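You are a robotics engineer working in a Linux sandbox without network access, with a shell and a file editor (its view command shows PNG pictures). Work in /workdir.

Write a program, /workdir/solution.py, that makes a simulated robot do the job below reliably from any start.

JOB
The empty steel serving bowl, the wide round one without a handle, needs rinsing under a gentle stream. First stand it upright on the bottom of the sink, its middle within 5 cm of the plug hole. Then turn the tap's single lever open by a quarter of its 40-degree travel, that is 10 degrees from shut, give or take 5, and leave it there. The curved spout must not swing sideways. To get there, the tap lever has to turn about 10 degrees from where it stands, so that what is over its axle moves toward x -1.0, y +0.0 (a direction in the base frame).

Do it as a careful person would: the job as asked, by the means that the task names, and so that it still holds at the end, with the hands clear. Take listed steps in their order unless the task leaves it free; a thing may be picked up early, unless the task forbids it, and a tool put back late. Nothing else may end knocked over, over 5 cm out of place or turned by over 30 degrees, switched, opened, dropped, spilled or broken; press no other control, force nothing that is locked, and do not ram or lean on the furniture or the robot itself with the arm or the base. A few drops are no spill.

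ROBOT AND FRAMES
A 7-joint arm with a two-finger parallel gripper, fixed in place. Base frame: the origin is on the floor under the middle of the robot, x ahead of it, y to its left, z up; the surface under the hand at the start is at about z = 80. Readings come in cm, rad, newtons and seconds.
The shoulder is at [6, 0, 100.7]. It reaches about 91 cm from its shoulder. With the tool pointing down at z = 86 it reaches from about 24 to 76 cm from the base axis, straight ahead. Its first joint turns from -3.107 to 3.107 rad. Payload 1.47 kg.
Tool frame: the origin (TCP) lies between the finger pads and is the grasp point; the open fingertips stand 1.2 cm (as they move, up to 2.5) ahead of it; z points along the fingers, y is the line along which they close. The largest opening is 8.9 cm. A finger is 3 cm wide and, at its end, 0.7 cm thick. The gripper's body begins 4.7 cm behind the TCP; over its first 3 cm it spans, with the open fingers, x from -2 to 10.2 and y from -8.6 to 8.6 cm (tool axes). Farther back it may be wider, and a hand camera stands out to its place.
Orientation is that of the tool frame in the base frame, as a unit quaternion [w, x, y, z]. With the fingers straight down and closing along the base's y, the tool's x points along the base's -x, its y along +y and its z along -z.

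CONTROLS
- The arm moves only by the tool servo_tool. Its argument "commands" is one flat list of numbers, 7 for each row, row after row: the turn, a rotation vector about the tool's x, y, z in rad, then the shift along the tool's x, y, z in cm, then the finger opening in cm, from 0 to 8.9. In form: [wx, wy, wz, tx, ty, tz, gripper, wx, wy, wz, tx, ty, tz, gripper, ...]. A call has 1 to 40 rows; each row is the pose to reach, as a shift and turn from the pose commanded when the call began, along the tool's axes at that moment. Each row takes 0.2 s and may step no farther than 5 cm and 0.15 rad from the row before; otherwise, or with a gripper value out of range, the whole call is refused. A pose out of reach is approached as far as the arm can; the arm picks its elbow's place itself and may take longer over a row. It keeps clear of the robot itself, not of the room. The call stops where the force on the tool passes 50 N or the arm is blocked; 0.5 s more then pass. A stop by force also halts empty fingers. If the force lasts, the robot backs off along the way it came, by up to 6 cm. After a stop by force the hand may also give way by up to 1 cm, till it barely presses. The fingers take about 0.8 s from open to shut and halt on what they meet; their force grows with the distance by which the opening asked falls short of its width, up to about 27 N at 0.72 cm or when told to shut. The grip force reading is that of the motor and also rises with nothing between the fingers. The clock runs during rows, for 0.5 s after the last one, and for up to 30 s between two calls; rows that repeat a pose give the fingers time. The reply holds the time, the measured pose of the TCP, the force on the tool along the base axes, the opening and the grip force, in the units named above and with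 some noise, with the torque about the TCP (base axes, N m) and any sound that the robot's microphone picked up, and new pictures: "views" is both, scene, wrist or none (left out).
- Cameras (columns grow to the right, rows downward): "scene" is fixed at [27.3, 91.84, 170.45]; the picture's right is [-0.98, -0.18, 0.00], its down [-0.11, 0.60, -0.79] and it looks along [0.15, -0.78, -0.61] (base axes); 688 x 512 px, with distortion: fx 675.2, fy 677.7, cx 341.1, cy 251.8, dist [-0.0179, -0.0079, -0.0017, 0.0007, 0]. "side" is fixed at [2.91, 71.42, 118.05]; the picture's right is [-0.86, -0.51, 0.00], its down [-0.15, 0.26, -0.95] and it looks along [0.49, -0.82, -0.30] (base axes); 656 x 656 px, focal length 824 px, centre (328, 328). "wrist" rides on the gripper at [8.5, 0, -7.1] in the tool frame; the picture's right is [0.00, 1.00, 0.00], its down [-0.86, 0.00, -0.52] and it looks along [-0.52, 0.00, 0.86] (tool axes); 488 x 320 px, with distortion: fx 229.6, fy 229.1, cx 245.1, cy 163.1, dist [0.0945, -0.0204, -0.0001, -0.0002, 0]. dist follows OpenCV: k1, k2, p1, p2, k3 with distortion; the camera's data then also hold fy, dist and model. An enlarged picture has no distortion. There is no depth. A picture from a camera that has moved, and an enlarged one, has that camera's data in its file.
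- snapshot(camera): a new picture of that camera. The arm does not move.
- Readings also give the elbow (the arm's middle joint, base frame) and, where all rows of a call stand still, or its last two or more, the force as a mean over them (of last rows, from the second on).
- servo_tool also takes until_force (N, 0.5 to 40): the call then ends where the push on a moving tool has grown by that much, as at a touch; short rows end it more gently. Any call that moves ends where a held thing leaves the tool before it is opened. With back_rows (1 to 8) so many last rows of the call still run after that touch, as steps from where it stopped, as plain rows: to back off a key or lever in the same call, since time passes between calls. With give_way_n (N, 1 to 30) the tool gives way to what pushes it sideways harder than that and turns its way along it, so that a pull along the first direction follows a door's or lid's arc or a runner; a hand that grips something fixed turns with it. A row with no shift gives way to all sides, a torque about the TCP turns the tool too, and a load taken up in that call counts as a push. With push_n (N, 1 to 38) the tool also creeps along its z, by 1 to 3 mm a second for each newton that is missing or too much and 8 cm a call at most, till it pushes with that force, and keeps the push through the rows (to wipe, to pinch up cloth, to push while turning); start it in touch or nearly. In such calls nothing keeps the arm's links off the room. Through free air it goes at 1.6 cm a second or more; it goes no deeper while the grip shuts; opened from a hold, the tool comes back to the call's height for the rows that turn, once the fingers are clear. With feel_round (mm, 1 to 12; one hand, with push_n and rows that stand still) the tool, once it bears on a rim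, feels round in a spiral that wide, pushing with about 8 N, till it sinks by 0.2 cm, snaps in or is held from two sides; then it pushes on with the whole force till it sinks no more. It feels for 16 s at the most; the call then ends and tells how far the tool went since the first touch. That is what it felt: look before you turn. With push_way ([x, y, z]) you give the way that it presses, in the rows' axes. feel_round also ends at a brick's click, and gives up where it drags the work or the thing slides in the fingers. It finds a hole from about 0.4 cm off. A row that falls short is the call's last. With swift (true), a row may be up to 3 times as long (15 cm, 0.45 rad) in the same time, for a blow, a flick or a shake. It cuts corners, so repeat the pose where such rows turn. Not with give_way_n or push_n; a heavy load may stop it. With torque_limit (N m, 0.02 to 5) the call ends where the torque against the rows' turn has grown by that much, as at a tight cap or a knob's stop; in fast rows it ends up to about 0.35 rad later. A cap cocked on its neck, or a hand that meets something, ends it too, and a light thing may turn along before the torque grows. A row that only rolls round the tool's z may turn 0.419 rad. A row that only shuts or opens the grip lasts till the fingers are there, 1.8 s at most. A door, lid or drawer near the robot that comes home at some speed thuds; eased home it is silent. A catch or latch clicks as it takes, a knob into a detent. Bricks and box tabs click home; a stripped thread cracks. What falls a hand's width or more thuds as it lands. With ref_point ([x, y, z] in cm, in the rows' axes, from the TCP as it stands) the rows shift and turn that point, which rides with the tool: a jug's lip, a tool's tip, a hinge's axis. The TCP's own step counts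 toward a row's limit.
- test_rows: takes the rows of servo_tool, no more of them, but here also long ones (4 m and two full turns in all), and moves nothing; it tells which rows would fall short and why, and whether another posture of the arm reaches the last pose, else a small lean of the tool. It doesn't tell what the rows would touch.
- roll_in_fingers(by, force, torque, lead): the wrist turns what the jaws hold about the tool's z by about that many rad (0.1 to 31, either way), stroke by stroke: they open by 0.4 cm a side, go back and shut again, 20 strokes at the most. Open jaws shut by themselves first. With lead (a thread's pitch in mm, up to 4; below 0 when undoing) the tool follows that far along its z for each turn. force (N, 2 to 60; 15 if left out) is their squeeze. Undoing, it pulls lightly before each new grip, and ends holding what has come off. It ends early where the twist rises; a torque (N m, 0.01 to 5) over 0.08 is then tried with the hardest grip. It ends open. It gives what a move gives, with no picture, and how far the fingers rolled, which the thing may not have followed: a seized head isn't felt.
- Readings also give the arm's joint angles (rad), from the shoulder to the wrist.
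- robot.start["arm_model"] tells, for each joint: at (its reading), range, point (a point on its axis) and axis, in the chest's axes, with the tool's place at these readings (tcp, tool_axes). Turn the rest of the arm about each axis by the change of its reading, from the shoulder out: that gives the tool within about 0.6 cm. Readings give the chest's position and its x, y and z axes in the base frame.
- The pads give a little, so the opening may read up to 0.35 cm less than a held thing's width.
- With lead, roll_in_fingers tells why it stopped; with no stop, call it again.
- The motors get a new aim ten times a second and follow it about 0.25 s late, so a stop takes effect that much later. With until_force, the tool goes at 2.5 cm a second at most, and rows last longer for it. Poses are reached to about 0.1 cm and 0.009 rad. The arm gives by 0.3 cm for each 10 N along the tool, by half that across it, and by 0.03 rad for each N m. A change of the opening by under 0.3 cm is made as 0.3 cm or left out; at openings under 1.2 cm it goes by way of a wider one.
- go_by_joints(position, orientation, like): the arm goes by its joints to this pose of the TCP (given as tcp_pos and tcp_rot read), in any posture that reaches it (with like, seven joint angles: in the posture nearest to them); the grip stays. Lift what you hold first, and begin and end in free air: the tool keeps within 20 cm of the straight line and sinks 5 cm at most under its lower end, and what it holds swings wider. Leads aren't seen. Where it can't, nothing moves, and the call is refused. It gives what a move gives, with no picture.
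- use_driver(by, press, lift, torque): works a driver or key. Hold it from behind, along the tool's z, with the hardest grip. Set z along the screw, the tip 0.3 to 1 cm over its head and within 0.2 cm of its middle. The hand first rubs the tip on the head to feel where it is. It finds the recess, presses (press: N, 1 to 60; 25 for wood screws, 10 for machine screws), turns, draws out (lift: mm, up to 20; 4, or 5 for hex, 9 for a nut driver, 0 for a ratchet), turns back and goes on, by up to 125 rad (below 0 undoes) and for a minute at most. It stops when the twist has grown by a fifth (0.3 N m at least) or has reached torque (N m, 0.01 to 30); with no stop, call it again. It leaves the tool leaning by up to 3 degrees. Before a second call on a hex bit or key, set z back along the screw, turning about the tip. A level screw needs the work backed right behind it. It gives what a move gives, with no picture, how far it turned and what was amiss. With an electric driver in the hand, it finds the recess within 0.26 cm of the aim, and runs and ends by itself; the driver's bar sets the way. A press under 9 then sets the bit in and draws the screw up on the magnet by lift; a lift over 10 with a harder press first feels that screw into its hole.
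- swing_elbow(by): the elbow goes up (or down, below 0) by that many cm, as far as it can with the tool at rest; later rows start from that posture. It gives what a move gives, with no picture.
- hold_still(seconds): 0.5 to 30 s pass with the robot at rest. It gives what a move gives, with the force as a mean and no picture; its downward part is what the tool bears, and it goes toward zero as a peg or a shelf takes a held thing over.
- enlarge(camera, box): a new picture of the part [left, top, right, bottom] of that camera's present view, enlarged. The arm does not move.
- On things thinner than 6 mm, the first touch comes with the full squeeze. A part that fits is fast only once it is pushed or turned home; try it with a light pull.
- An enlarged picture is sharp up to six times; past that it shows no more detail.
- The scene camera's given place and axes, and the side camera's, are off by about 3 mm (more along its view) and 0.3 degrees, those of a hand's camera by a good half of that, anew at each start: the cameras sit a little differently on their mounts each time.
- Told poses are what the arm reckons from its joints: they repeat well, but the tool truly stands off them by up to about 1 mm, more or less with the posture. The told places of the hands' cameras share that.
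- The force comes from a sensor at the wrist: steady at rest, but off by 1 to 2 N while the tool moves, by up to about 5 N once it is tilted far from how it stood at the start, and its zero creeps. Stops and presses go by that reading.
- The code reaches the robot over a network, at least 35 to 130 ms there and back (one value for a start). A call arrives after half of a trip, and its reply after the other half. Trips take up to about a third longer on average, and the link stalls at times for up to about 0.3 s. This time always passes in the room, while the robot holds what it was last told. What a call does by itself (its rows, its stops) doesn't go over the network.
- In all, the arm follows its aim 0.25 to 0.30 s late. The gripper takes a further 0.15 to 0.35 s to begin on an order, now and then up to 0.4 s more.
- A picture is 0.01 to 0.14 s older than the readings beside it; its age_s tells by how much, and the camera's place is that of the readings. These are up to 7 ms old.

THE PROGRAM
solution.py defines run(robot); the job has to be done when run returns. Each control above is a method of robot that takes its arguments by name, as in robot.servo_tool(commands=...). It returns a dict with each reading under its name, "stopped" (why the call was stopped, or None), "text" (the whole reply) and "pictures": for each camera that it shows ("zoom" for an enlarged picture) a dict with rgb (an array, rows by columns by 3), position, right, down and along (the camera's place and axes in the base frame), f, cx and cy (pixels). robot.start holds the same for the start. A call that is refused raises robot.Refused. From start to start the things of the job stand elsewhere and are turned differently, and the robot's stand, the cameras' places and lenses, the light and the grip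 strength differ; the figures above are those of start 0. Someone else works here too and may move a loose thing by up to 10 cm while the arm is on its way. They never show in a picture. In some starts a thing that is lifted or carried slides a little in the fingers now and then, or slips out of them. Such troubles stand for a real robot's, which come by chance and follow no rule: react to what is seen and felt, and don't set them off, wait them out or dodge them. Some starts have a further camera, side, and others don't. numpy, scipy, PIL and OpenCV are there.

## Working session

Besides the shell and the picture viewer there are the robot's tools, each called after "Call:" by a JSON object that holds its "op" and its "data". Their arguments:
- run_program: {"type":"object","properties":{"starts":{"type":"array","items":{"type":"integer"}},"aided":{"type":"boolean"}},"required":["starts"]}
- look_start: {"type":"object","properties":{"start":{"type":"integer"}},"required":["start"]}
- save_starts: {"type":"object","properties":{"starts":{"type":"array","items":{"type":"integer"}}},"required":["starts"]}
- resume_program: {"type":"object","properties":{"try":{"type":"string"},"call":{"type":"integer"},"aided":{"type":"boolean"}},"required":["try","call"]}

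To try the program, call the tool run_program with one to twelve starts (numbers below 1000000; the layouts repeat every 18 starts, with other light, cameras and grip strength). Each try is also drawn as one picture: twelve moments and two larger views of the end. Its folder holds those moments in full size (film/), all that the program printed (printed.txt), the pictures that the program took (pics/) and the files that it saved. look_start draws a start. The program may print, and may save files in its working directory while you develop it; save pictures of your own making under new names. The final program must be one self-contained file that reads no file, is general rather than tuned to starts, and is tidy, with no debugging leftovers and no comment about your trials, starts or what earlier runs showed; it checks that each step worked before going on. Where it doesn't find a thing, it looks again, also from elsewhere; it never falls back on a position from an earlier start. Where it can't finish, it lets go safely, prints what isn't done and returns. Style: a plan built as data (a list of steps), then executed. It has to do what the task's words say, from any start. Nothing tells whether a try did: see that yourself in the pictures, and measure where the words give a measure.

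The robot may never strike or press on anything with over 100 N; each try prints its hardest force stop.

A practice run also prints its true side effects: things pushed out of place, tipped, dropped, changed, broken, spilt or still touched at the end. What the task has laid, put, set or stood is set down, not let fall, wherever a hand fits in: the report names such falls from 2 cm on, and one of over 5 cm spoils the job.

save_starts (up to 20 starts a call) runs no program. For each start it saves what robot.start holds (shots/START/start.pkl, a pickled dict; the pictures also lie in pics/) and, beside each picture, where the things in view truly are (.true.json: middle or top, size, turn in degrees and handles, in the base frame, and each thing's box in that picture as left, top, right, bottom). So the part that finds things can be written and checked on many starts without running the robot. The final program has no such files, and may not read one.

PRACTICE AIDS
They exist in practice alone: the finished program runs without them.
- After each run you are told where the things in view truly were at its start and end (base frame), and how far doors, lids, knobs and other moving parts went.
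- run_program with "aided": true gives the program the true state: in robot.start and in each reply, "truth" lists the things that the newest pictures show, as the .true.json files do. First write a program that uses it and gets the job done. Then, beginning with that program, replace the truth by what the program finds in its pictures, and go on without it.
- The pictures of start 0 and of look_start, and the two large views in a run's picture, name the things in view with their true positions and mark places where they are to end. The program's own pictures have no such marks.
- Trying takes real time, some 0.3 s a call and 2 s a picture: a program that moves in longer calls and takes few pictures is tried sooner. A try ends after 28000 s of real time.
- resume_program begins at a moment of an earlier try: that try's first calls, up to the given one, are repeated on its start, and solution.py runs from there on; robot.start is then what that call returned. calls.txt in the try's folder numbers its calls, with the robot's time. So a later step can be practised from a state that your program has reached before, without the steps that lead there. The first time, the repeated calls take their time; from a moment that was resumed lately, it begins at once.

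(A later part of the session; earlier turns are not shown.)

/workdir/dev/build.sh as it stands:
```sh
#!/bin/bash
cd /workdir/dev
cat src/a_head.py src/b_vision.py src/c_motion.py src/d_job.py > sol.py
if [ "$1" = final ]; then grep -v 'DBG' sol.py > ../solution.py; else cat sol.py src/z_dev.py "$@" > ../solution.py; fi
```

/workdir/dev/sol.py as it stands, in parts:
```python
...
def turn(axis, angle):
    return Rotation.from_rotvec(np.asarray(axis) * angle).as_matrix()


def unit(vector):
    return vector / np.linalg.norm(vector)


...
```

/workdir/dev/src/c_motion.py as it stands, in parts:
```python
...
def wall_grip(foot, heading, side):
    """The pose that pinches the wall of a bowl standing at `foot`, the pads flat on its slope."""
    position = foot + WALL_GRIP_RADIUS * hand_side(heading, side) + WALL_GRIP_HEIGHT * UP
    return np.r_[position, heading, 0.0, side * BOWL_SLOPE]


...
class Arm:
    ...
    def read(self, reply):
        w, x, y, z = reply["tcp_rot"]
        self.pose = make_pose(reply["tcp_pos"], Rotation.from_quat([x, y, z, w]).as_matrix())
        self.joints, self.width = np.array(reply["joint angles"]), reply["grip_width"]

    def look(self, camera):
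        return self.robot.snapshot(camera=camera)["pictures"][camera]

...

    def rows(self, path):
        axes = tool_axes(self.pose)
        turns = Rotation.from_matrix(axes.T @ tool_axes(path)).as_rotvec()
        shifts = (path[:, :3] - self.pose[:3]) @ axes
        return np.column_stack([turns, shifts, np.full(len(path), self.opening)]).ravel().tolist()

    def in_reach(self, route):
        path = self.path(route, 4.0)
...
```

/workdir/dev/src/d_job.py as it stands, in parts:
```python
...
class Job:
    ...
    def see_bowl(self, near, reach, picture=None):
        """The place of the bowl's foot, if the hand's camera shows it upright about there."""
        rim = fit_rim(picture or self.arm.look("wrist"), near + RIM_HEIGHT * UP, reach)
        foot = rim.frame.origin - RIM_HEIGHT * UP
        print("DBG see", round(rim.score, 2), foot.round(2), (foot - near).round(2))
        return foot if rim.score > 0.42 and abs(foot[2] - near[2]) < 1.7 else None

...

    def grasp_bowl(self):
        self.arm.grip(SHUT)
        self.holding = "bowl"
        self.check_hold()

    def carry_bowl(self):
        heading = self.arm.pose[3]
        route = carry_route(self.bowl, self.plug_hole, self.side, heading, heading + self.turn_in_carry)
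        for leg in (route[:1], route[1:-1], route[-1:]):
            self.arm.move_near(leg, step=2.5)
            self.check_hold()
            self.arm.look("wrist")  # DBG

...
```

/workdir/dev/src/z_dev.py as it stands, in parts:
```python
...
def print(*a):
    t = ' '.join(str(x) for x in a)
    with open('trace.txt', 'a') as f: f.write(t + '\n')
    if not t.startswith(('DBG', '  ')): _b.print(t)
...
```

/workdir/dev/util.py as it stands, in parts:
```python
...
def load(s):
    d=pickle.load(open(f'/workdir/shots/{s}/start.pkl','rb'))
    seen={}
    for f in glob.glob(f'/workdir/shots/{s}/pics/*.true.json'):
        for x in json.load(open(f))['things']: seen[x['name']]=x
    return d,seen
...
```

Call:
{"op": "run_program", "data": {"starts": [1,2,4,7,10,17], "aided": true}}

```text
start 1: the program ran to its end; ended at 66 s after 66 calls; force stops 0; side effects: none; picture: runs/004_start1/film.png
truly, at the start (base frame, cm): steel serving bowl middle [26.3, -17.3, 82.7], turned -180.0 degrees; sink bowl inside top [49.3, 18.1, 63.0], turned -90.0 degrees; tap lever middle [72.8, 12.1, 87.2], turned to 0.0 degrees (shut 0.0, open 40.0); tap spout middle [65.0, 18.1, 107.2], turned to 0.0 degrees (shut 0.0, open 60.0); tea towel middle [39.8, -45.5, 80.3], its own corners [[22.7, -34.6, 80.1], [22.9, -35.1, 80.3], [23.6, -35.0, 80.4], [24.0, -34.9, 80.6]], 26% lying open; sponge middle [68.8, -41.6, 81.6]
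truly, at the end (base frame, cm): steel serving bowl middle [52.4, 18.3, 65.7], turned 150.0 degrees; sink bowl inside top [49.3, 18.1, 63.0], turned -90.0 degrees; tap lever middle [72.5, 12.1, 87.2], turned to 9.5 degrees (shut 0.0, open 40.0); tap spout middle [65.0, 18.1, 107.2], turned to 0.0 degrees (shut 0.0, open 60.0); plug middle [72.2, 37.1, 81.6], turned -90.0 degrees
truly, parts that move: tap lever turns from 0 (shut) to 40 (open) degrees: 0 at the start, 0 to 9.5 on the way, 9.5 at the end; tap spout turns from 0 (shut) to 60 (open) degrees: 0 at the start, 0 to 0 on the way, 0 at the end; sink unit cupboard door turns from 0 (shut) to 94 (open) degrees: 0 at the start, 0 to 0 on the way, 0 at the end; right sink unit sink cupboard door turns from 0 (shut) to 94 (open) degrees: 0 at the start, 0 to 0 on the way, 0 at the end
Could not reach for the bowl: the bowl is no longer where it was seen
The bowl stands upright, 0.4 cm from the plug hole.
The lever stands at 10.0 degrees.
The bowl stands upright, 0.3 cm from the plug hole.
The job is done.

start 2: the program ran to its end; ended at 60 s after 54 calls; force stops 0; side effects: none; picture: runs/004_start2/film.png
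truly, at the start (base frame, cm): steel serving bowl middle [30.7, -15.9, 82.7], turned 44.0 degrees; sink bowl inside top [54.3, 18.1, 63.0], turned -90.0 degrees; tap lever middle [77.8, 12.1, 87.2], turned to 0.0 degrees (shut 0.0, open 40.0); tap spout middle [70.0, 18.1, 107.2], turned to 0.0 degrees (shut 0.0, open 60.0); tea towel middle [44.8, -45.5, 80.3], its own corners [[27.7, -34.6, 80.1], [27.9, -35.1, 80.3], [28.6, -35.0, 80.4], [29.0, -34.9, 80.6]], 26% lying open
truly, at the end (base frame, cm): steel serving bowl middle [57.3, 17.8, 65.7], turned 15.0 degrees; sink bowl inside top [54.3, 18.1, 63.0], turned -90.0 degrees; tap lever middle [77.5, 12.1, 87.2], turned to 9.2 degrees (shut 0.0, open 40.0); tap spout middle [70.0, 18.1, 107.2], turned to 0.0 degrees (shut 0.0, open 60.0)
truly, parts that move: tap lever turns from 0 (shut) to 40 (open) degrees: 0 at the start, 0 to 9.2 on the way, 9.2 at the end; tap spout turns from 0 (shut) to 60 (open) degrees: 0 at the start, 0 to 0 on the way, 0 at the end; sink unit cupboard door turns from 0 (shut) to 94 (open) degrees: 0 at the start, 0 to 0 on the way, 0 at the end; right sink unit sink cupboard door turns from 0 (shut) to 94 (open) degrees: 0 at the start, 0 to 0 on the way, 0 at the end; left sink unit sink cupboard door turns from 0 (shut) to 94 (open) degrees: 0 at the start, 0 to 0 on the way, 0 at the end
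The bowl stands upright, 0.2 cm from the plug hole.
The lever stands at 9.0 degrees.
The bowl stands upright, 0.2 cm from the plug hole.
The job is done.

start 4: the program ran to its end; ended at 30 s after 419 calls; force stops 0; side effects: none; picture: runs/004_start4/film.png
truly, at the start (base frame, cm): steel serving bowl middle [29.7, 1.6, 82.7], turned -102.0 degrees; sink bowl inside top [54.3, 38.1, 63.0], turned -90.0 degrees; tap lever middle [77.8, 32.2, 87.2], turned to 0.0 degrees (shut 0.0, open 40.0); tap spout middle [70.0, 38.1, 107.2], turned to 0.0 degrees (shut 0.0, open 60.0); tea towel middle [44.8, -25.4, 80.3], its own corners [[27.7, -14.6, 80.1], [27.9, -15.1, 80.3], [28.6, -15.0, 80.4], [29.1, -14.9, 80.6]], 26% lying open
truly, at the end (base frame, cm): steel serving bowl middle [29.7, 1.6, 82.7], turned -102.0 degrees; sink bowl inside top [54.3, 38.1, 63.0], turned -90.0 degrees; tap lever middle [77.8, 32.2, 87.2], turned to 0.0 degrees (shut 0.0, open 40.0); tap spout middle [70.0, 38.1, 107.2], turned to 0.0 degrees (shut 0.0, open 60.0); tea towel middle [44.8, -25.4, 80.3], its own corners [[27.7, -14.6, 80.1], [27.9, -15.1, 80.3], [28.6, -15.0, 80.4], [29.1, -14.9, 80.6]], 26% lying open
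truly, parts that move: tap lever turns from 0 (shut) to 40 (open) degrees: 0 at the start, 0 to 0 on the way, 0 at the end; tap spout turns from 0 (shut) to 60 (open) degrees: 0 at the start, 0 to 0 on the way, 0 at the end
Could not reach for the bowl: no safe way there is in reach
Could not reach for the bowl: no safe way there is in reach
Could not reach for the bowl: no safe way there is in reach
Could not reach for the bowl: no safe way there is in reach
Could not reach for the bowl: no safe way there is in reach
Could not reach for the bowl: no safe way there is in reach
Could not reach for the bowl: no safe way there is in reach
Could not reach for the bowl: no safe way there is in reach
Could not reach for the bowl: no safe way there is in reach
Could not reach for the bowl: no safe way there is in reach
Could not reach for the bowl: no safe way there is in reach
Not done: reach for the bowl; grasp the bowl; carry the bowl into the sink; set the bowl down; check the bowl; find the lever; turn the lever; check the lever; clear the hand; check the bowl again.

start 7: the program ran to its end; ended at 55 s after 38 calls; force stops 0; side effects: none; picture: runs/004_start7/film.png
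truly, at the start (base frame, cm): steel serving bowl middle [1.7, -44.1, 82.7], turned 166.0 degrees; sink bowl inside top [40.6, -29.1, 63.0], turned -135.0 degrees; tap lever middle [53.0, -49.9, 87.2], turned to 0.0 degrees (shut 0.0, open 40.0); tap spout middle [51.7, -40.2, 107.2], turned to 0.0 degrees (shut 0.0, open 60.0)
truly, at the end (base frame, cm): steel serving bowl middle [42.5, -31.5, 65.7], turned -165.0 degrees; sink bowl inside top [40.6, -29.1, 63.0], turned -135.0 degrees; tap lever middle [52.8, -49.7, 87.2], turned to 10.1 degrees (shut 0.0, open 40.0); tap spout middle [51.7, -40.2, 107.2], turned to -0.0 degrees (shut 0.0, open 60.0)
truly, parts that move: tap lever turns from 0 (shut) to 40 (open) degrees: 0 at the start, 0 to 10.1 on the way, 10.1 at the end; tap spout turns from 0 (shut) to 60 (open) degrees: 0 at the start, 0 to 0 on the way, -0 at the end; sink unit cupboard door turns from 0 (shut) to 94 (open) degrees: 0 at the start, 0 to 0 on the way, 0 at the end; right sink unit sink cupboard door turns from 0 (shut) to 94 (open) degrees: 0 at the start, 0 to 0 on the way, 0 at the end; left sink unit sink cupboard door turns from 0 (shut) to 94 (open) degrees: 0 at the start, 0 to 0 on the way, 0 at the end
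The bowl stands upright, 0.3 cm from the plug hole.
The lever stands at 9.5 degrees.
The bowl stands upright, 0.2 cm from the plug hole.
The job is done.

start 10: the program ran to its end; ended at 53 s after 38 calls; force stops 0; side effects: none; picture: runs/004_start10/film.png
truly, at the start (base frame, cm): steel serving bowl middle [70.1, -32.4, 82.7], turned 29.0 degrees; sink bowl inside top [54.3, 8.1, 63.0], turned -90.0 degrees; tap lever middle [77.8, 2.1, 87.2], turned to 0.0 degrees (shut 0.0, open 40.0); tap spout middle [70.0, 8.1, 107.2], turned to 0.0 degrees (shut 0.0, open 60.0)
truly, at the end (base frame, cm): steel serving bowl middle [57.0, 7.8, 65.7], turned 60.0 degrees; sink bowl inside top [54.3, 8.1, 63.0], turned -90.0 degrees; tap lever middle [77.5, 2.1, 87.2], turned to 9.2 degrees (shut 0.0, open 40.0); tap spout middle [70.0, 8.1, 107.2], turned to -0.0 degrees (shut 0.0, open 60.0)
truly, parts that move: tap lever turns from 0 (shut) to 40 (open) degrees: 0 at the start, 0 to 9.2 on the way, 9.2 at the end; tap spout turns from 0 (shut) to 60 (open) degrees: 0 at the start, 0 to 0 on the way, -0 at the end; right sink unit sink cupboard door turns from 0 (shut) to 94 (open) degrees: 0 at the start, 0 to 0 on the way, 0 at the end; left sink unit sink cupboard door turns from 0 (shut) to 94 (open) degrees: 0 at the start, 0 to 0 on the way, 0 at the end
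The bowl stands upright, 0.3 cm from the plug hole.
The lever stands at 8.5 degrees.
The bowl stands upright, 0.4 cm from the plug hole.
The job is done.

start 17: the program ran to its end; ended at 39 s after 76 calls; force stops 0; side effects: none; picture: runs/004_start17/film.png
truly, at the start (base frame, cm): steel serving bowl middle [68.6, -20.8, 82.7], turned -33.0 degrees; sink bowl inside top [49.3, 18.1, 63.0], turned -90.0 degrees; tap lever middle [72.8, 12.1, 87.2], turned to 0.0 degrees (shut 0.0, open 40.0); tap spout middle [65.0, 18.1, 107.2], turned to 0.0 degrees (shut 0.0, open 60.0)
truly, at the end (base frame, cm): steel serving bowl middle [52.2, 17.7, 65.7], turned 28.0 degrees; sink bowl inside top [49.3, 18.1, 63.0], turned -90.0 degrees; tap lever middle [72.8, 12.1, 87.2], turned to 0.0 degrees (shut 0.0, open 40.0); tap spout middle [65.0, 18.1, 107.2], turned to 0.0 degrees (shut 0.0, open 60.0); plug middle [72.2, 37.1, 81.6], turned -90.0 degrees; steel tumbler middle [38.0, 65.0, 84.7], turned -90.0 degrees; steel tumbler middle [25.5, 64.0, 84.7], turned -90.0 degrees
truly, parts that move: tap lever turns from 0 (shut) to 40 (open) degrees: 0 at the start, 0 to 0 on the way, 0 at the end; tap spout turns from 0 (shut) to 60 (open) degrees: 0 at the start, 0 to 0 on the way, 0 at the end; right sink unit sink cupboard door turns from 0 (shut) to 94 (open) degrees: 0 at the start, 0 to 0 on the way, 0 at the end; left sink unit sink cupboard door turns from 0 (shut) to 94 (open) degrees: 0 at the start, 0 to 0 on the way, 0 at the end
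The bowl stands upright, 0.5 cm from the plug hole.
Could not find the lever: no safe way there is in reach
Not done: find the lever; turn the lever; check the lever; clear the hand; check the bowl again.
```

```bash
cd /workdir/runs; for s in 1 2 4 17; do echo == $s; grep TEST 004_start$s/trace.txt | cut -c1-330 | sed 's/[0-9.]\+ cm/N cm/g' | sort | uniq -c | sort -rn | head -4; done; grep -v -e TEST -e TRUE 004_start1/trace.txt | cut -c1-190
```

```text
== 1
      1    TEST would fall short: row 23, 24, 25, 26, 27, 28, 29, 30, 31, 32, 33 (row 23: joint 1, 7 at its end (1 is at the shoulder); short by N cm and 1.082 rad; another posture of the arm reaches the last pose)
      1    TEST would fall short: row 23, 24, 25, 26, 27, 28, 29, 30 (row 23: joint 1, 7 at its end (1 is at the shoulder); short by N cm and 1.082 rad; another posture of the arm reaches the last pose)
      1    TEST would fall short: row 21, 22, 23, 24, 25, 26, 27, 28, 29, 30, 31, 32, 33, 34, 35 (row 21: joint 1, 7 at its end (1 is at the shoulder); short by N cm and 1.274 rad; another posture of the arm reaches the last pose)
      1    TEST would fall short: row 21, 22, 23, 24, 25, 26, 27, 28, 29, 30, 31, 32, 33 (row 21: the arm would meet the robot's body; short by N cm and 1.117 rad; another posture of the arm reaches the last pose)
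== 2
      2    TEST would fall short: row 28, 29, 30, 31, 32, 33, 34, 35, 36, 37, 38, 39, 40 (row 28: joint 2, 7 at its end (1 is at the shoulder); short by N cm and 2.199 rad; another posture of the arm reaches the last pose)
      1    TEST would fall short: row 28, 29, 30, 31, 32, 33, 34, 35, 36, 37, 38, 39, 40 (row 28: joint 2, 7 at its end (1 is at the shoulder); short by N cm and 2.234 rad; another posture of the arm reaches the last pose)
      1    TEST would fall short: row 23, 24, 25, 26, 27, 28, 29, 30, 31, 32, 33 (row 23: joint 1, 7 at its end (1 is at the shoulder); short by N cm and 1.187 rad; another posture of the arm reaches the last pose)
      1    TEST would fall short: row 23, 24, 25, 26, 27, 28, 29, 30 (row 23: joint 1, 7 at its end (1 is at the shoulder); short by N cm and 1.169 rad; another posture of the arm reaches the last pose)
== 4
     33    TEST would fall short: row 33, 34, 35, 36, 37, 38, 39, 40 (row 33: joint 7 at its end (1 is at the shoulder); short by N cm and 1.885 rad; another posture of the arm reaches the last pose)
     22    TEST would fall short: row 33, 34, 35, 36, 37, 38, 39, 40 (row 33: joint 7 at its end (1 is at the shoulder); short by N cm and 1.85 rad; another posture of the arm reaches the last pose)
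     22    TEST would fall short: row 31, 32, 33, 34, 35, 36, 37, 38, 39, 40 (row 31: joint 7 at its end (1 is at the shoulder); short by N cm and 1.955 rad; another posture of the arm reaches the last pose)
     22    TEST would fall short: row 30, 31, 32, 33, 34, 35, 36, 37, 38, 39, 40 (row 30: joint 7 at its end (1 is at the shoulder); short by N cm and 1.85 rad; another posture of the arm reaches the last pose)
== 17
      3    TEST would fall short: row 22, 23, 24, 25, 26, 27, 28, 29, 30, 31, 32, 33, 34, 35, 36, 37, 38, 39, 40 (row 22: joint 2, 7 at its end (1 is at the shoulder); short by N cm and 1.745 rad; another posture of the arm reaches the last pose)
      2    TEST would fall short: row 22, 23, 24, 25, 26, 27, 28, 29, 30, 31, 32, 33, 34, 35, 36, 37, 38, 39, 40 (row 22: joint 2, 7 at its end (1 is at the shoulder); short by N cm and 1.641 rad; another posture of the arm reaches the last pose)
      2    TEST would fall short: row 22, 23, 24, 25, 26, 27, 28, 29, 30, 31, 32, 33, 34, 35, 36, 37, 38, 39, 40 (row 22: joint 2, 7 at its end (1 is at the shoulder); short by N cm and 1.623 rad; another posture of the arm reaches the last pose)
      2    TEST would fall short: row 22, 23, 24, 25, 26, 27, 28, 29, 30, 31, 32, 33, 34, 35, 36, 37, 38, 39, 40 (row 22: joint 2, 7 at its end (1 is at the shoulder); short by N cm and 1.292 rad; another posture of the arm reaches the last pose)
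DBG hole 0.46488288044929504 0.2982083261013031 0.5961887971798221
DBG rims [(0.71, array([ 27.4, -17.9,  85.1])), (0.21, array([53.4, 17.8, 68.1])), (0.3, array([ 67.3, -38.5,  85.1])), (0.3, array([47.7, 13.6, 68.1]))]
   23 servo 17 t 7.4 [43.84, -14.89, 103.95] F [0.2, 0.0, 0.3] T [-0.04, 0.03, 0.0] w 3.95 0.0 q [-0.5, -0.3, 0.1, 2.2, 0.1, 1.2, 0.8]  
   24 servo 17 t 11.4 [25.24, -25.75, 95.31] F [0.0, 0.0, 0.0] T [-0.01, -0.03, -0.01] w 3.95 0.1 q [-0.6, -0.4, -0.4, 2.4, 0.0, 1.2, -0.7]  
DBG choice -1 165.0 0.0
   25 servo 1 t 12.2 [25.26, -25.74, 95.32] F [-0.1, 0.1, 0.0] T [-0.02, -0.03, -0.01] w 3.95 0.0 q [-0.6, -0.4, -0.4, 2.4, 0.0, 1.2, -0.7]  
DBG see 0.72 [ 26.43 -17.38  80.25] [-0.92  0.54  0.25]
   27 servo 2 t 13.4 [24.61, -24.05, 89.72] F [-0.1, 0.0, 0.0] T [0.0, -0.03, 0.0] w 3.95 0.0 q [-0.6, -0.4, -0.4, 2.6, 0.0, 1.1, -0.7]  
DBG see 0.08 [ 28.89 -18.17  81.45] [ 2.46 -0.8   1.2 ]
Could not reach for the bowl: the bowl is no longer where it was seen
   29 servo 2 t 14.6 [24.35, -25.2, 94.98] F [-0.3, -0.2, -0.2] T [0.02, -0.06, -0.01] w 3.95 0.1 q [-0.6, -0.4, -0.4, 2.5, 0.0, 1.2, -0.7]  
DBG rims [(0.73, array([ 31.9, -20.3,  85.1])), (0.21, array([53.7, 17.8, 68.1])), (0.74, array([ 31. , -19.7,  85.1])), (0.48, array([36.6, 14.5, 68.1]))]
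   33 servo 6 t 17.1 [33.11, -27.55, 95.31] F [0.0, -0.4, -0.2] T [0.05, -0.02, 0.0] w 3.95 0.0 q [-0.4, -0.1, -0.4, 2.2, 0.1, 1.3, -1.1]  
DBG choice -1 -165.0 -29.999999999999996
   34 servo 1 t 17.9 [33.06, -27.53, 95.29] F [-0.1, -0.1, 0.0] T [0.01, -0.03, -0.01] w 3.95 0.0 q [-0.4, -0.1, -0.4, 2.2, 0.1, 1.3, -1.1]  
DBG see 0.79 [ 31.15 -19.47  80.15] [0.19 0.24 0.15]
   36 servo 2 t 19.0 [32.9, -26.11, 89.61] F [-0.2, -0.2, 0.0] T [0.03, -0.04, -0.01] w 3.95 0.1 q [-0.4, -0.1, -0.4, 2.3, 0.1, 1.1, -1.1]  
DBG see 0.66 [ 31.15 -19.47  80.15] [0. 0. 0.]
   38 servo 13 t 22.4 [32.65, -24.86, 83.68] F [-0.4, -0.5, -0.2] T [0.08, -0.07, -0.01] w 3.95 0.1 q [-0.4, -0.0, -0.4, 2.4, 0.1, 0.9, -1.2]  
   39 servo 1 t 23.8 [32.69, -24.78, 83.99] F [-0.3, 1.5, 6.1] T [0.65, 0.24, 0.01] w 0.45 26.7 q [-0.4, 0.0, -0.4, 2.4, 0.1, 0.9, -1.2]  
   40 servo 2 t 24.8 [32.49, -24.81, 86.54] F [0.2, -0.4, -1.1] T [0.0, -0.01, 0.01] w 0.45 26.4 q [-0.4, -0.1, -0.4, 2.4, 0.1, 1.0, -1.1]  
   42 servo 16 t 28.7 [49.71, 8.52, 86.59] F [-0.1, -0.1, -0.8] T [-0.04, -0.04, 0.0] w 0.45 26.8 q [-0.0, 0.0, 0.1, 2.4, 0.3, 0.7, 0.1]  
   44 servo 8 t 31.0 [50.92, 13.29, 69.56] F [0.0, 0.2, -0.9] T [-0.08, -0.01, 0.0] w 0.45 26.1 q [0.1, 0.5, 0.2, 2.3, 0.4, 0.2, 0.1]  
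   46 servo 14 t 33.8 [51.05, 13.3, 67.18] F [-0.3, 0.1, -0.3] T [0.0, -0.07, -0.01] w 0.45 26.2 q [0.0, 0.6, 0.2, 2.3, 0.4, 0.2, 0.1] stopped in row 11: the force on the tool changed by as 
   47 servo 1 t 35.2 [51.05, 13.31, 67.18] F [-0.5, -0.1, 0.3] T [-0.01, -0.1, -0.02] w 4.0 0.1 q [0.1, 0.6, 0.2, 2.3, 0.4, 0.2, 0.1]  
   48 servo 4 t 36.6 [50.31, 10.82, 78.87] F [-0.4, 0.0, 0.1] T [0.0, -0.08, -0.02] w 4.0 0.0 q [0.0, 0.2, 0.2, 2.4, 0.4, 0.5, 0.1]  
DBG see 0.67 [52.45 18.32 63.15] [ 0.05 -0.4   0.15]
The bowl stands upright, 0.4 cm from the plug hole.
   50 servo 6 t 38.6 [49.31, 7.33, 95.1] F [-0.1, 0.1, 0.1] T [-0.02, -0.03, -0.01] w 4.0 0.1 q [-0.0, -0.1, 0.1, 2.3, 0.3, 1.0, 0.2]  
   52 servo 15 t 42.3 [31.58, -13.93, 102.02] F [0.1, -0.4, 0.1] T [0.03, -0.01, 0.0] w 3.39 0.0 q [-0.4, -0.3, -0.3, 2.2, 0.3, 1.6, 0.6]  
   53 servo 15 t 45.9 [67.44, 6.21, 97.54] F [-0.6, 0.4, 0.2] T [-0.07, -0.06, -0.09] w 3.39 0.1 q [-0.1, 0.2, 0.0, 2.0, 1.6, 0.7, 1.1]  
DBG lever [45. 28.] 0.51 0.0 [-0.1   0.11  0.01]
DBG lever0 0.51 [-0.1   0.11  0.01]
   55 servo 2 t 47.5 [69.73, 8.71, 95.69] F [-0.9, 0.3, 0.4] T [-0.1, -0.06, -0.12] w 3.39 0.1 q [-0.1, 0.3, 0.1, 2.0, 1.6, 0.7, 1.1]  
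   56 servo 11 t 50.3 [72.95, 11.87, 93.42] F [-0.7, 0.5, 0.0] T [-0.08, -0.09, -0.11] w 3.39 0.1 q [-0.0, 0.4, 0.1, 1.8, 1.7, 0.6, 1.1]  
   57 servo 1 t 51.7 [72.95, 11.84, 93.44] F [-0.7, 0.4, 0.3] T [-0.1, -0.03, -0.13] w 1.12 27.7 q [-0.0, 0.4, 0.1, 1.8, 1.7, 0.6, 1.1]  
   58 servo 9 t 54.1 [71.58, 11.83, 93.36] F [2.8, 1.3, 0.7] T [0.19, 0.08, -0.08] w 1.12 28.1 q [-0.1, 0.4, 0.1, 1.9, 2.0, 0.7, 0.7]  
   59 servo 1 t 55.8 [71.57, 11.83, 93.35] F [-1.1, 0.3, 0.1] T [-0.06, -0.08, -0.13] w 3.36 0.0 q [-0.1, 0.4, 0.1, 1.9, 2.0, 0.7, 0.7]  
   60 servo 5 t 57.4 [67.23, 8.07, 95.37] F [-0.9, 0.5, 0.1] T [-0.07, -0.07, -0.14] w 3.36 0.1 q [-0.1, 0.2, 0.1, 2.1, 1.9, 0.7, 0.7]  
   61 servo 7 t 59.4 [67.46, 6.1, 97.53] F [-0.8, 0.6, 0.0] T [-0.08, -0.09, -0.14] w 3.36 0.1 q [-0.1, 0.2, 0.0, 2.0, 1.6, 0.7, 1.1]  
DBG leverchk 0.47 10.0
The lever stands at 10.0 degrees.
   63 servo 2 t 61.3 [64.98, 3.66, 99.38] F [-1.2, 0.6, 0.4] T [-0.12, -0.08, -0.17] w 3.36 0.0 q [-0.2, 0.1, 0.0, 2.1, 1.5, 0.8, 1.1]  
   65 servo 18 t 65.7 [52.39, 1.38, 99.09] F [-0.2, 0.4, 0.2] T [-0.03, -0.02, -0.01] w 8.85 0.0 q [-0.0, -0.0, 0.0, 2.0, 0.0, 1.2, 1.6]  
DBG see 0.64 [52.4  18.42 63.15] [ 0.   -0.3   0.15]
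The bowl stands upright, 0.3 cm from the plug hole.
The job is done.
```

```bash
cd /workdir/dev && python3 - <<'E'
s=open('src/c_motion.py').read()
s=s.replace('''.as_rotvec()
        shifts =''','''.as_rotvec()
        for before, vector in zip(turns, turns[1:]):
            if np.linalg.norm(vector - before) > np.pi:
                vector -= 2 * np.pi * unit(vector)
        shifts =''')
s=s.replace('''    def rows(self, path):
''','''    def rows(self, path):
        """The path as rows for the robot, with rotation vectors that run on past half a turn."""
''')
open('src/c_motion.py','w').write(s)
s=open('src/d_job.py').read()
s=s.replace('''    def grasp_bowl(self):
''','''    def grasp_bowl(self):
        self.see_bowl(self.bowl, 1.5)  # DBG
''')
s=s.replace('''            self.arm.look("wrist")  # DBG''','''            self.see_bowl(self.arm.pose[:3] - wall_grip(np.zeros(3), self.arm.pose[3], self.side)[:3], 2.0)  # DBG''')
open('src/d_job.py','w').write(s)
E
./build.sh
```

```text
(no output)
```

Call:
{"op": "run_program", "data": {"starts": [4,17,3,5,6,8,9,11,12,13,14,15], "aided": true}}

```text
start 4: the program ran to its end; ended at 55 s after 39 calls; force stops 0; side effects: none; picture: runs/005_start4/film.png
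truly, at the start (base frame, cm): steel serving bowl middle [29.7, 1.6, 82.7], turned -102.0 degrees; sink bowl inside top [54.3, 38.1, 63.0], turned -90.0 degrees; tap lever middle [77.8, 32.2, 87.2], turned to 0.0 degrees (shut 0.0, open 40.0); tap spout middle [70.0, 38.1, 107.2], turned to 0.0 degrees (shut 0.0, open 60.0); tea towel middle [44.8, -25.4, 80.3], its own corners [[27.7, -14.6, 80.1], [27.9, -15.1, 80.3], [28.6, -15.0, 80.4], [29.1, -14.9, 80.6]], 26% lying open
truly, at the end (base frame, cm): steel serving bowl middle [57.5, 38.2, 65.7], turned 135.0 degrees; sink bowl inside top [54.3, 38.1, 63.0], turned -90.0 degrees; tap lever middle [77.5, 32.2, 87.2], turned to 8.4 degrees (shut 0.0, open 40.0); tap spout middle [70.0, 38.1, 107.2], turned to -0.0 degrees (shut 0.0, open 60.0)
truly, parts that move: tap lever turns from 0 (shut) to 40 (open) degrees: 0 at the start, 0 to 8.4 on the way, 8.4 at the end; tap spout turns from 0 (shut) to 60 (open) degrees: 0 at the start, 0 to 0 on the way, -0 at the end; sink unit cupboard door turns from 0 (shut) to 94 (open) degrees: 0 at the start, 0 to 0 on the way, 0 at the end; right sink unit sink cupboard door turns from 0 (shut) to 94 (open) degrees: 0 at the start, 0 to 0 on the way, 0 at the end
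The bowl stands upright, 0.5 cm from the plug hole.
The lever stands at 8.5 degrees.
The bowl stands upright, 0.5 cm from the plug hole.
The job is done.

start 17: the program ran to its end; ended at 76 s after 49 calls; force stops 0; side effects: none; picture: runs/005_start17/film.png
truly, at the start (base frame, cm): steel serving bowl middle [68.6, -20.8, 82.7], turned -33.0 degrees; sink bowl inside top [49.3, 18.1, 63.0], turned -90.0 degrees; tap lever middle [72.8, 12.1, 87.2], turned to 0.0 degrees (shut 0.0, open 40.0); tap spout middle [65.0, 18.1, 107.2], turned to 0.0 degrees (shut 0.0, open 60.0)
truly, at the end (base frame, cm): steel serving bowl middle [52.3, 17.7, 65.7], turned 28.0 degrees; sink bowl inside top [49.3, 18.1, 63.0], turned -90.0 degrees; tap lever middle [72.5, 12.1, 87.2], turned to 8.9 degrees (shut 0.0, open 40.0); tap spout middle [65.0, 18.1, 107.2], turned to -0.0 degrees (shut 0.0, open 60.0)
truly, parts that move: tap lever turns from 0 (shut) to 40 (open) degrees: 0 at the start, 0 to 8.9 on the way, 8.9 at the end; tap spout turns from 0 (shut) to 60 (open) degrees: 0 at the start, 0 to 0 on the way, -0 at the end; right sink unit sink cupboard door turns from 0 (shut) to 94 (open) degrees: 0 at the start, 0 to 0 on the way, 0 at the end; left sink unit sink cupboard door turns from 0 (shut) to 94 (open) degrees: 0 at the start, 0 to 0 on the way, 0 at the end
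The bowl stands upright, 0.2 cm from the plug hole.
Could not check the lever: the lever stands at 7.5 degrees
The lever stands at 8.5 degrees.
The bowl stands upright, 0.2 cm from the plug hole.
The job is done.

start 3: the program ran to its end; ended at 51 s after 39 calls; force stops 0; side effects: none; picture: runs/005_start3/film.png
truly, at the start (base frame, cm): steel serving bowl middle [19.2, -53.0, 82.7], turned -33.0 degrees; sink bowl inside top [47.7, -29.1, 63.0], turned -135.0 degrees; tap lever middle [60.1, -49.9, 87.2], turned to 0.0 degrees (shut 0.0, open 40.0); tap spout middle [58.8, -40.2, 107.2], turned to 0.0 degrees (shut 0.0, open 60.0)
truly, at the end (base frame, cm): steel serving bowl middle [49.6, -31.5, 65.7], turned 26.0 degrees; sink bowl inside top [47.7, -29.1, 63.0], turned -135.0 degrees; tap lever middle [59.9, -49.7, 87.2], turned to 8.6 degrees (shut 0.0, open 40.0); tap spout middle [58.8, -40.2, 107.2], turned to -0.0 degrees (shut 0.0, open 60.0)
truly, parts that move: tap lever turns from 0 (shut) to 40 (open) degrees: 0 at the start, 0 to 8.6 on the way, 8.6 at the end; tap spout turns from 0 (shut) to 60 (open) degrees: 0 at the start, 0 to 0 on the way, -0 at the end; right sink unit sink cupboard door turns from 0 (shut) to 94 (open) degrees: 0 at the start, 0 to 0 on the way, 0 at the end
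The bowl stands upright, 0.3 cm from the plug hole.
The lever stands at 8.5 degrees.
The bowl stands upright, 0.3 cm from the plug hole.
The job is done.

start 5: the program ran to its end; ended at 63 s after 40 calls; force stops 0; side effects: none; picture: runs/005_start5/film.png
truly, at the start (base frame, cm): steel serving bowl middle [32.1, -25.7, 82.7], turned -58.0 degrees; sink bowl inside top [49.3, 8.1, 63.0], turned -90.0 degrees; tap lever middle [72.8, 2.1, 87.2], turned to 0.0 degrees (shut 0.0, open 40.0); tap spout middle [65.0, 8.1, 107.2], turned to 0.0 degrees (shut 0.0, open 60.0)
truly, at the end (base frame, cm): steel serving bowl middle [51.9, 8.2, 65.7], turned -90.0 degrees; sink bowl inside top [49.3, 8.1, 63.0], turned -90.0 degrees; tap lever middle [72.5, 2.1, 87.2], turned to 9.8 degrees (shut 0.0, open 40.0); tap spout middle [65.0, 8.1, 107.2], turned to 0.0 degrees (shut 0.0, open 60.0); plug middle [72.2, 27.1, 81.6], turned -90.0 degrees
truly, parts that move: tap lever turns from 0 (shut) to 40 (open) degrees: 0 at the start, 0 to 9.8 on the way, 9.8 at the end; tap spout turns from 0 (shut) to 60 (open) degrees: 0 at the start, 0 to 0 on the way, 0 at the end; sink unit cupboard door turns from 0 (shut) to 94 (open) degrees: 0 at the start, 0 to 0 on the way, 0 at the end; right sink unit sink cupboard door turns from 0 (shut) to 94 (open) degrees: 0 at the start, 0 to 0 on the way, 0 at the end; left sink unit sink cupboard door turns from 0 (shut) to 94 (open) degrees: 0 at the start, 0 to 0 on the way, 0 at the end
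The bowl stands upright, 0.7 cm from the plug hole.
The lever stands at 10.5 degrees.
The bowl stands upright, 0.9 cm from the plug hole.
The job is done.

start 6: the program ran to its end; ended at 70 s after 49 calls; force stops 0; side effects: none; picture: runs/005_start6/film.png
truly, at the start (base frame, cm): steel serving bowl middle [28.8, -25.7, 82.7], turned 161.0 degrees; sink bowl inside top [49.3, 8.1, 63.0], turned -90.0 degrees; tap lever middle [72.8, 2.1, 87.2], turned to 0.0 degrees (shut 0.0, open 40.0); tap spout middle [65.0, 8.1, 107.2], turned to 0.0 degrees (shut 0.0, open 60.0); steel tumbler middle [25.5, 54.0, 84.7], turned -90.0 degrees; steel tumbler middle [38.0, 55.0, 84.7], turned -90.0 degrees
truly, at the end (base frame, cm): steel serving bowl middle [52.1, 7.6, 65.7], turned 160.0 degrees; sink bowl inside top [49.3, 8.1, 63.0], turned -90.0 degrees; tap lever middle [72.5, 2.1, 87.2], turned to 8.1 degrees (shut 0.0, open 40.0); tap spout middle [65.0, 8.1, 107.2], turned to 0.0 degrees (shut 0.0, open 60.0)
truly, parts that move: tap lever turns from 0 (shut) to 40 (open) degrees: 0 at the start, 0 to 8.1 on the way, 8.1 at the end; tap spout turns from 0 (shut) to 60 (open) degrees: 0 at the start, 0 to 0 on the way, 0 at the end; sink unit cupboard door turns from 0 (shut) to 94 (open) degrees: 0 at the start, 0 to 0 on the way, 0 at the end; right sink unit sink cupboard door turns from 0 (shut) to 94 (open) degrees: 0 at the start, 0 to 0 on the way, 0 at the end; left sink unit sink cupboard door turns from 0 (shut) to 94 (open) degrees: 0 at the start, 0 to 0 on the way, 0 at the end
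Could not reach for the bowl: the bowl is no longer where it was seen
The bowl stands upright, 0.2 cm from the plug hole.
The lever stands at 8.0 degrees.
The bowl stands upright, 0.3 cm from the plug hole.
The job is done.

start 8: the program ran to its end; ended at 56 s after 39 calls; force stops 0; side effects: none; picture: runs/005_start8/film.png
truly, at the start (base frame, cm): steel serving bowl middle [22.8, -47.2, 82.7], turned 35.0 degrees; sink bowl inside top [47.7, -22.0, 63.0], turned -135.0 degrees; tap lever middle [60.1, -42.9, 87.2], turned to 0.0 degrees (shut 0.0, open 40.0); tap spout middle [58.8, -33.1, 107.2], turned to 0.0 degrees (shut 0.0, open 60.0)
truly, at the end (base frame, cm): steel serving bowl middle [49.4, -24.2, 65.7], turned 95.0 degrees; sink bowl inside top [47.7, -22.0, 63.0], turned -135.0 degrees; tap lever middle [59.9, -42.6, 87.2], turned to 9.4 degrees (shut 0.0, open 40.0); tap spout middle [58.8, -33.1, 107.2], turned to 0.0 degrees (shut 0.0, open 60.0)
truly, parts that move: tap lever turns from 0 (shut) to 40 (open) degrees: 0 at the start, 0 to 9.4 on the way, 9.4 at the end; tap spout turns from 0 (shut) to 60 (open) degrees: 0 at the start, 0 to 0 on the way, 0 at the end; right sink unit sink cupboard door turns from 0 (shut) to 94 (open) degrees: 0 at the start, 0 to 0 on the way, 0 at the end
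The bowl stands upright, 0.3 cm from the plug hole.
The lever stands at 8.5 degrees.
The bowl stands upright, 0.3 cm from the plug hole.
The job is done.

start 9: the program ran to its end; ended at 58 s after 40 calls; force stops 0; side effects: none; picture: runs/005_start9/film.png
truly, at the start (base frame, cm): steel serving bowl middle [36.5, -19.8, 82.7], turned 122.0 degrees; sink bowl inside top [49.3, 18.1, 63.0], turned -90.0 degrees; tap lever middle [72.8, 12.1, 87.2], turned to 0.0 degrees (shut 0.0, open 40.0); tap spout middle [65.0, 18.1, 107.2], turned to 0.0 degrees (shut 0.0, open 60.0)
truly, at the end (base frame, cm): steel serving bowl middle [51.8, 17.6, 65.7], turned 30.0 degrees; sink bowl inside top [49.3, 18.1, 63.0], turned -90.0 degrees; tap lever middle [72.5, 12.1, 87.2], turned to 9.1 degrees (shut 0.0, open 40.0); tap spout middle [65.0, 18.1, 107.2], turned to -0.0 degrees (shut 0.0, open 60.0)
truly, parts that move: tap lever turns from 0 (shut) to 40 (open) degrees: 0 at the start, 0 to 9.1 on the way, 9.1 at the end; tap spout turns from 0 (shut) to 60 (open) degrees: 0 at the start, 0 to 0 on the way, -0 at the end
The bowl stands upright, 0.6 cm from the plug hole.
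The lever stands at 9.5 degrees.
The bowl stands upright, 0.6 cm from the plug hole.
The job is done.

start 11: the program ran to its end; ended at 56 s after 39 calls; force stops 0; side effects: none; picture: runs/005_start11/film.png
truly, at the start (base frame, cm): steel serving bowl middle [7.9, -43.7, 82.7], turned 107.0 degrees; sink bowl inside top [44.1, -25.6, 63.0], turned -135.0 degrees; tap lever middle [56.6, -46.4, 87.2], turned to 0.0 degrees (shut 0.0, open 40.0); tap spout middle [55.3, -36.7, 107.2], turned to 0.0 degrees (shut 0.0, open 60.0)
truly, at the end (base frame, cm): steel serving bowl middle [46.3, -27.8, 65.7], turned -132.0 degrees; sink bowl inside top [44.1, -25.6, 63.0], turned -135.0 degrees; tap lever middle [56.3, -46.2, 87.2], turned to 9.0 degrees (shut 0.0, open 40.0); tap spout middle [55.3, -36.7, 107.2], turned to 0.0 degrees (shut 0.0, open 60.0)
truly, parts that move: tap lever turns from 0 (shut) to 40 (open) degrees: 0 at the start, 0 to 9 on the way, 9 at the end; tap spout turns from 0 (shut) to 60 (open) degrees: 0 at the start, 0 to 0 on the way, 0 at the end; left sink unit sink cupboard door turns from 0 (shut) to 94 (open) degrees: 0 at the start, 0 to 0 on the way, 0 at the end; right sink unit sink cupboard door turns from 0 (shut) to 94 (open) degrees: 0 at the start, 0 to 0 on the way, 0 at the end
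The bowl stands upright, 0.3 cm from the plug hole.
The lever stands at 8.5 degrees.
The bowl stands upright, 0.1 cm from the plug hole.
The job is done.

start 12: the program ran to its end; ended at 57 s after 41 calls; force stops 0; side effects: none; picture: runs/005_start12/film.png
truly, at the start (base frame, cm): steel serving bowl middle [34.1, -23.4, 82.7], turned -143.0 degrees; sink bowl inside top [49.3, 18.1, 63.0], turned -90.0 degrees; tap lever middle [72.8, 12.1, 87.2], turned to 0.0 degrees (shut 0.0, open 40.0); tap spout middle [65.0, 18.1, 107.2], turned to 0.0 degrees (shut 0.0, open 60.0); tea towel middle [39.8, -45.5, 80.3], its own corners [[22.7, -34.6, 80.1], [22.9, -35.1, 80.3], [23.6, -35.0, 80.4], [24.0, -34.9, 80.6]], 26% lying open
truly, at the end (base frame, cm): steel serving bowl middle [52.4, 18.1, 65.7], turned -51.0 degrees; sink bowl inside top [49.3, 18.1, 63.0], turned -90.0 degrees; tap lever middle [72.5, 12.1, 87.2], turned to 9.4 degrees (shut 0.0, open 40.0); tap spout middle [65.0, 18.1, 107.2], turned to 0.0 degrees (shut 0.0, open 60.0)
truly, parts that move: tap lever turns from 0 (shut) to 40 (open) degrees: 0 at the start, 0 to 9.4 on the way, 9.4 at the end; tap spout turns from 0 (shut) to 60 (open) degrees: 0 at the start, 0 to 0 on the way, 0 at the end; left sink unit sink cupboard door turns from 0 (shut) to 94 (open) degrees: 0 at the start, 0 to 0 on the way, 0 at the end; right sink unit sink cupboard door turns from 0 (shut) to 94 (open) degrees: 0 at the start, 0 to 0 on the way, 0 at the end
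The bowl stands upright, 0.2 cm from the plug hole.
The lever stands at 8.5 degrees.
The bowl stands upright, 0.4 cm from the plug hole.
The job is done.

start 13: the program ran to its end; ended at 60 s after 40 calls; force stops 0; side effects: none; picture: runs/005_start13/film.png
truly, at the start (base frame, cm): steel serving bowl middle [49.8, -23.6, 82.7], turned -139.0 degrees; sink bowl inside top [49.3, 13.1, 63.0], turned -90.0 degrees; tap lever middle [72.8, 7.1, 87.2], turned to 0.0 degrees (shut 0.0, open 40.0); tap spout middle [65.0, 13.1, 107.2], turned to 0.0 degrees (shut 0.0, open 60.0)
truly, at the end (base frame, cm): steel serving bowl middle [52.2, 12.7, 65.7], turned -111.0 degrees; sink bowl inside top [49.3, 13.1, 63.0], turned -90.0 degrees; tap lever middle [72.5, 7.1, 87.2], turned to 8.6 degrees (shut 0.0, open 40.0); tap spout middle [65.0, 13.1, 107.2], turned to -0.0 degrees (shut 0.0, open 60.0)
truly, parts that move: tap lever turns from 0 (shut) to 40 (open) degrees: 0 at the start, 0 to 8.6 on the way, 8.6 at the end; tap spout turns from 0 (shut) to 60 (open) degrees: 0 at the start, 0 to 0 on the way, -0 at the end; right sink unit sink cupboard door turns from 0 (shut) to 94 (open) degrees: 0 at the start, 0 to 0 on the way, 0 at the end
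The bowl stands upright, 0.2 cm from the plug hole.
The lever stands at 9.0 degrees.
The bowl stands upright, 0.3 cm from the plug hole.
The job is done.

start 14: the program ran to its end; ended at 63 s after 40 calls; force stops 0; side effects: none; picture: runs/005_start14/film.png
truly, at the start (base frame, cm): steel serving bowl middle [52.0, -26.4, 82.7], turned 144.0 degrees; sink bowl inside top [49.3, 13.1, 63.0], turned -90.0 degrees; tap lever middle [72.8, 7.1, 87.2], turned to 0.0 degrees (shut 0.0, open 40.0); tap spout middle [65.0, 13.1, 107.2], turned to 0.0 degrees (shut 0.0, open 60.0)
truly, at the end (base frame, cm): steel serving bowl middle [52.2, 12.9, 65.7], turned 173.0 degrees; sink bowl inside top [49.3, 13.1, 63.0], turned -90.0 degrees; tap lever middle [72.5, 7.1, 87.2], turned to 9.1 degrees (shut 0.0, open 40.0); tap spout middle [65.0, 13.1, 107.2], turned to 0.0 degrees (shut 0.0, open 60.0)
truly, parts that move: tap lever turns from 0 (shut) to 40 (open) degrees: 0 at the start, 0 to 9.1 on the way, 9.1 at the end; tap spout turns from 0 (shut) to 60 (open) degrees: 0 at the start, 0 to 0 on the way, 0 at the end; right sink unit sink cupboard door turns from 0 (shut) to 94 (open) degrees: 0 at the start, 0 to 0 on the way, 0 at the end
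The bowl stands upright, 0.1 cm from the plug hole.
The lever stands at 9.5 degrees.
The bowl stands upright, 0.2 cm from the plug hole.
The job is done.

start 15: the program ran to its end; ended at 55 s after 39 calls; force stops 0; side effects: none; picture: runs/005_start15/film.png
truly, at the start (base frame, cm): steel serving bowl middle [25.2, -19.0, 82.7], turned -44.0 degrees; sink bowl inside top [49.3, 18.1, 63.0], turned -90.0 degrees; tap lever middle [72.8, 12.1, 87.2], turned to 0.0 degrees (shut 0.0, open 40.0); tap spout middle [65.0, 18.1, 107.2], turned to 0.0 degrees (shut 0.0, open 60.0)
truly, at the end (base frame, cm): steel serving bowl middle [52.0, 18.1, 65.7], turned -167.0 degrees; sink bowl inside top [49.3, 18.1, 63.0], turned -90.0 degrees; tap lever middle [72.5, 12.1, 87.2], turned to 9.3 degrees (shut 0.0, open 40.0); tap spout middle [65.0, 18.1, 107.2], turned to -0.0 degrees (shut 0.0, open 60.0)
truly, parts that move: tap lever turns from 0 (shut) to 40 (open) degrees: 0 at the start, 0 to 9.3 on the way, 9.3 at the end; tap spout turns from 0 (shut) to 60 (open) degrees: 0 at the start, 0 to 0 on the way, -0 at the end; sink unit cupboard door turns from 0 (shut) to 94 (open) degrees: 0 at the start, 0 to 0 on the way, 0 at the end; right sink unit sink cupboard door turns from 0 (shut) to 94 (open) degrees: 0 at the start, 0 to 0 on the way, 0 at the end
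The bowl stands upright, 0.4 cm from the plug hole.
The lever stands at 8.5 degrees.
The bowl stands upright, 0.5 cm from the plug hole.
The job is done.
```

```bash
cd /workdir/dev && cat > summ.py <<'E'
import sys,re,glob,pickle,numpy as np
for d in sorted(sum([glob.glob('/workdir/runs/%s*'%a) for a in sys.argv[1:]],[])):
    T=open(d+'/trace.txt').read(); L=pickle.load(open(d+'/log.pkl','rb'))
    see=re.findall(r'DBG see (\S+) \[.*?\] \[(.*?)\]',T)
    held=[(r['grip_width'],np.linalg.norm(r['ft_force'])) for n,k,r in L if n=='servo_tool' and k['commands'][-1]==0]
    tilt=[t.get('tilt') for n,k,r in L for t in r.get('truth',[]) if t['name'].endswith('serving bowl') and n=='snapshot']
    print(d.split('/')[-1],'hole',[round(float(x),2) for x in re.findall(r'DBG hole (\S+) (\S+) (\S+)',T)[-1]],'see',' '.join('%s/%.1f'%(a,np.linalg.norm(np.array(b.split(),float))) for a,b in see))
    print('      w',' '.join('%.2f/%.0f'%h for h in held),'tilt',max(tilt or [0]),'lever',re.findall(r'DBG lever(?:0|chk) (\S+)',T),re.findall(r'DBG lever \[.*?\] \S+ (\S+)',T),'tests',T.count('TEST'))
E
python3 summ.py 005_; grep -h TEST ../runs/005*/trace.txt | cut -c1-200 | sed 's/row [0-9, ]* (/(/'
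```

```text
005_start11 hole [0.57, 0.69, 0.1] see 0.78/0.6 0.7/0.1 0.47/0.5 0.51/1.4 0.38/0.4 0.39/1.0 0.53/0.3 0.6/0.1
      w 0.51/6 0.51/1 0.51/1 0.51/1 0.51/1 1.13/1 1.13/5 tilt 4 lever ['0.45', '0.44'] ['0.0'] tests 0
005_start12 hole [0.49, 0.39, 0.36] see 0.72/0.4 0.58/0.1 0.43/0.5 0.42/1.1 0.42/1.0 0.45/1.1 0.41/0.4 0.51/0.3 0.58/0.4
      w 0.79/3 0.77/1 0.77/2 0.77/1 0.77/1 1.13/1 1.13/5 tilt 3 lever ['0.46', '0.46'] ['0.0'] tests 0
005_start13 hole [0.57, 0.63, 0.16] see 0.71/0.9 0.64/0.0 0.44/0.5 0.43/0.6 0.5/0.6 0.46/0.3 0.72/0.3 0.56/0.3
      w 0.76/3 0.72/2 0.72/1 0.72/1 0.72/1 1.12/4 1.12/6 tilt 3 lever ['0.39', '0.41'] ['0.0'] tests 0
005_start14 hole [0.53, 0.68, 0.23] see 0.72/0.4 0.6/0.2 0.45/0.5 0.43/1.2 0.46/0.2 0.44/0.8 0.63/0.2 0.56/0.3
      w 0.70/3 0.70/1 0.70/1 0.67/1 0.70/1 1.11/2 1.11/5 tilt 4 lever ['0.33', '0.44'] ['-2.0'] tests 0
005_start15 hole [0.53, 0.57, 0.41] see 0.62/0.4 0.53/0.2 0.45/0.3 0.44/0.9 0.45/0.5 0.41/0.4 0.64/0.5 0.6/0.6
      w 0.85/3 0.79/1 0.79/1 0.79/1 0.79/1 1.12/3 1.12/6 tilt 3 lever ['0.43', '0.46'] ['-2.0'] tests 0
005_start17 hole [0.59, 0.59, 0.21] see 0.69/0.6 0.58/0.2 0.39/0.3 0.43/1.0 0.46/0.5 0.48/0.8 0.66/0.2 0.6/0.2
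      w 0.49/3 0.49/1 0.49/1 0.49/1 0.49/0 1.11/1 1.11/4 1.11/2 1.11/6 tilt 4 lever ['0.48', '0.49', '0.48'] ['0.0'] tests 0
005_start3 hole [0.6, 0.59, 0.18] see 0.7/0.3 0.61/0.1 0.39/0.3 0.43/1.0 0.48/0.3 0.47/1.5 0.64/0.3 0.54/0.3
      w 0.79/3 0.79/1 0.76/1 0.76/1 0.79/1 1.12/3 1.12/1 tilt 4 lever ['0.4', '0.41'] ['0.0'] tests 0
005_start4 hole [0.57, 0.44, 0.52] see 0.74/0.7 0.59/0.0 0.46/0.6 0.4/0.9 0.41/0.8 0.47/0.8 0.66/0.7 0.65/0.7
      w 1.05/4 1.00/1 1.00/1 1.00/1 1.00/1 1.11/3 1.11/5 tilt 3 lever ['0.48', '0.44'] ['0.0'] tests 0
005_start5 hole [0.46, 0.37, 0.39] see 0.71/0.5 0.65/0.0 0.49/0.4 0.49/1.2 0.46/0.5 0.46/0.9 0.63/0.7 0.56/0.9
      w 0.44/6 0.44/1 0.44/1 0.44/1 0.44/5 1.13/3 1.13/6 tilt 5 lever ['0.41', '0.45'] ['-2.0'] tests 0
005_start6 hole [0.6, 0.66, 0.18] see 0.69/1.0 0.15/3.1 0.75/0.3 0.65/0.0 0.43/0.3 0.43/0.8 0.47/0.3 0.41/0.5 0.61/0.3 0.57/0.3
      w 0.81/3 0.76/1 0.76/1 0.76/1 0.76/1 1.11/3 1.11/5 tilt 3 lever ['0.39', '0.43'] ['-1.0'] tests 0
005_start8 hole [0.6, 0.55, 0.25] see 0.62/0.2 0.55/0.1 0.39/0.5 0.4/0.7 0.46/0.3 0.45/0.7 0.6/0.3 0.5/0.4
      w 0.80/3 0.80/2 0.80/1 0.80/1 0.80/0 1.12/1 1.12/5 tilt 3 lever ['0.35', '0.47'] ['0.0'] tests 0
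005_start9 hole [0.59, 0.65, 0.13] see 0.79/0.7 0.69/0.1 0.49/0.5 0.41/1.5 0.47/0.4 0.41/1.5 0.65/0.6 0.54/0.6
      w 0.63/6 0.60/1 0.57/1 0.57/1 0.51/1 1.11/1 1.11/6 tilt 5 lever ['0.39', '0.47'] ['-3.0'] tests 0
```

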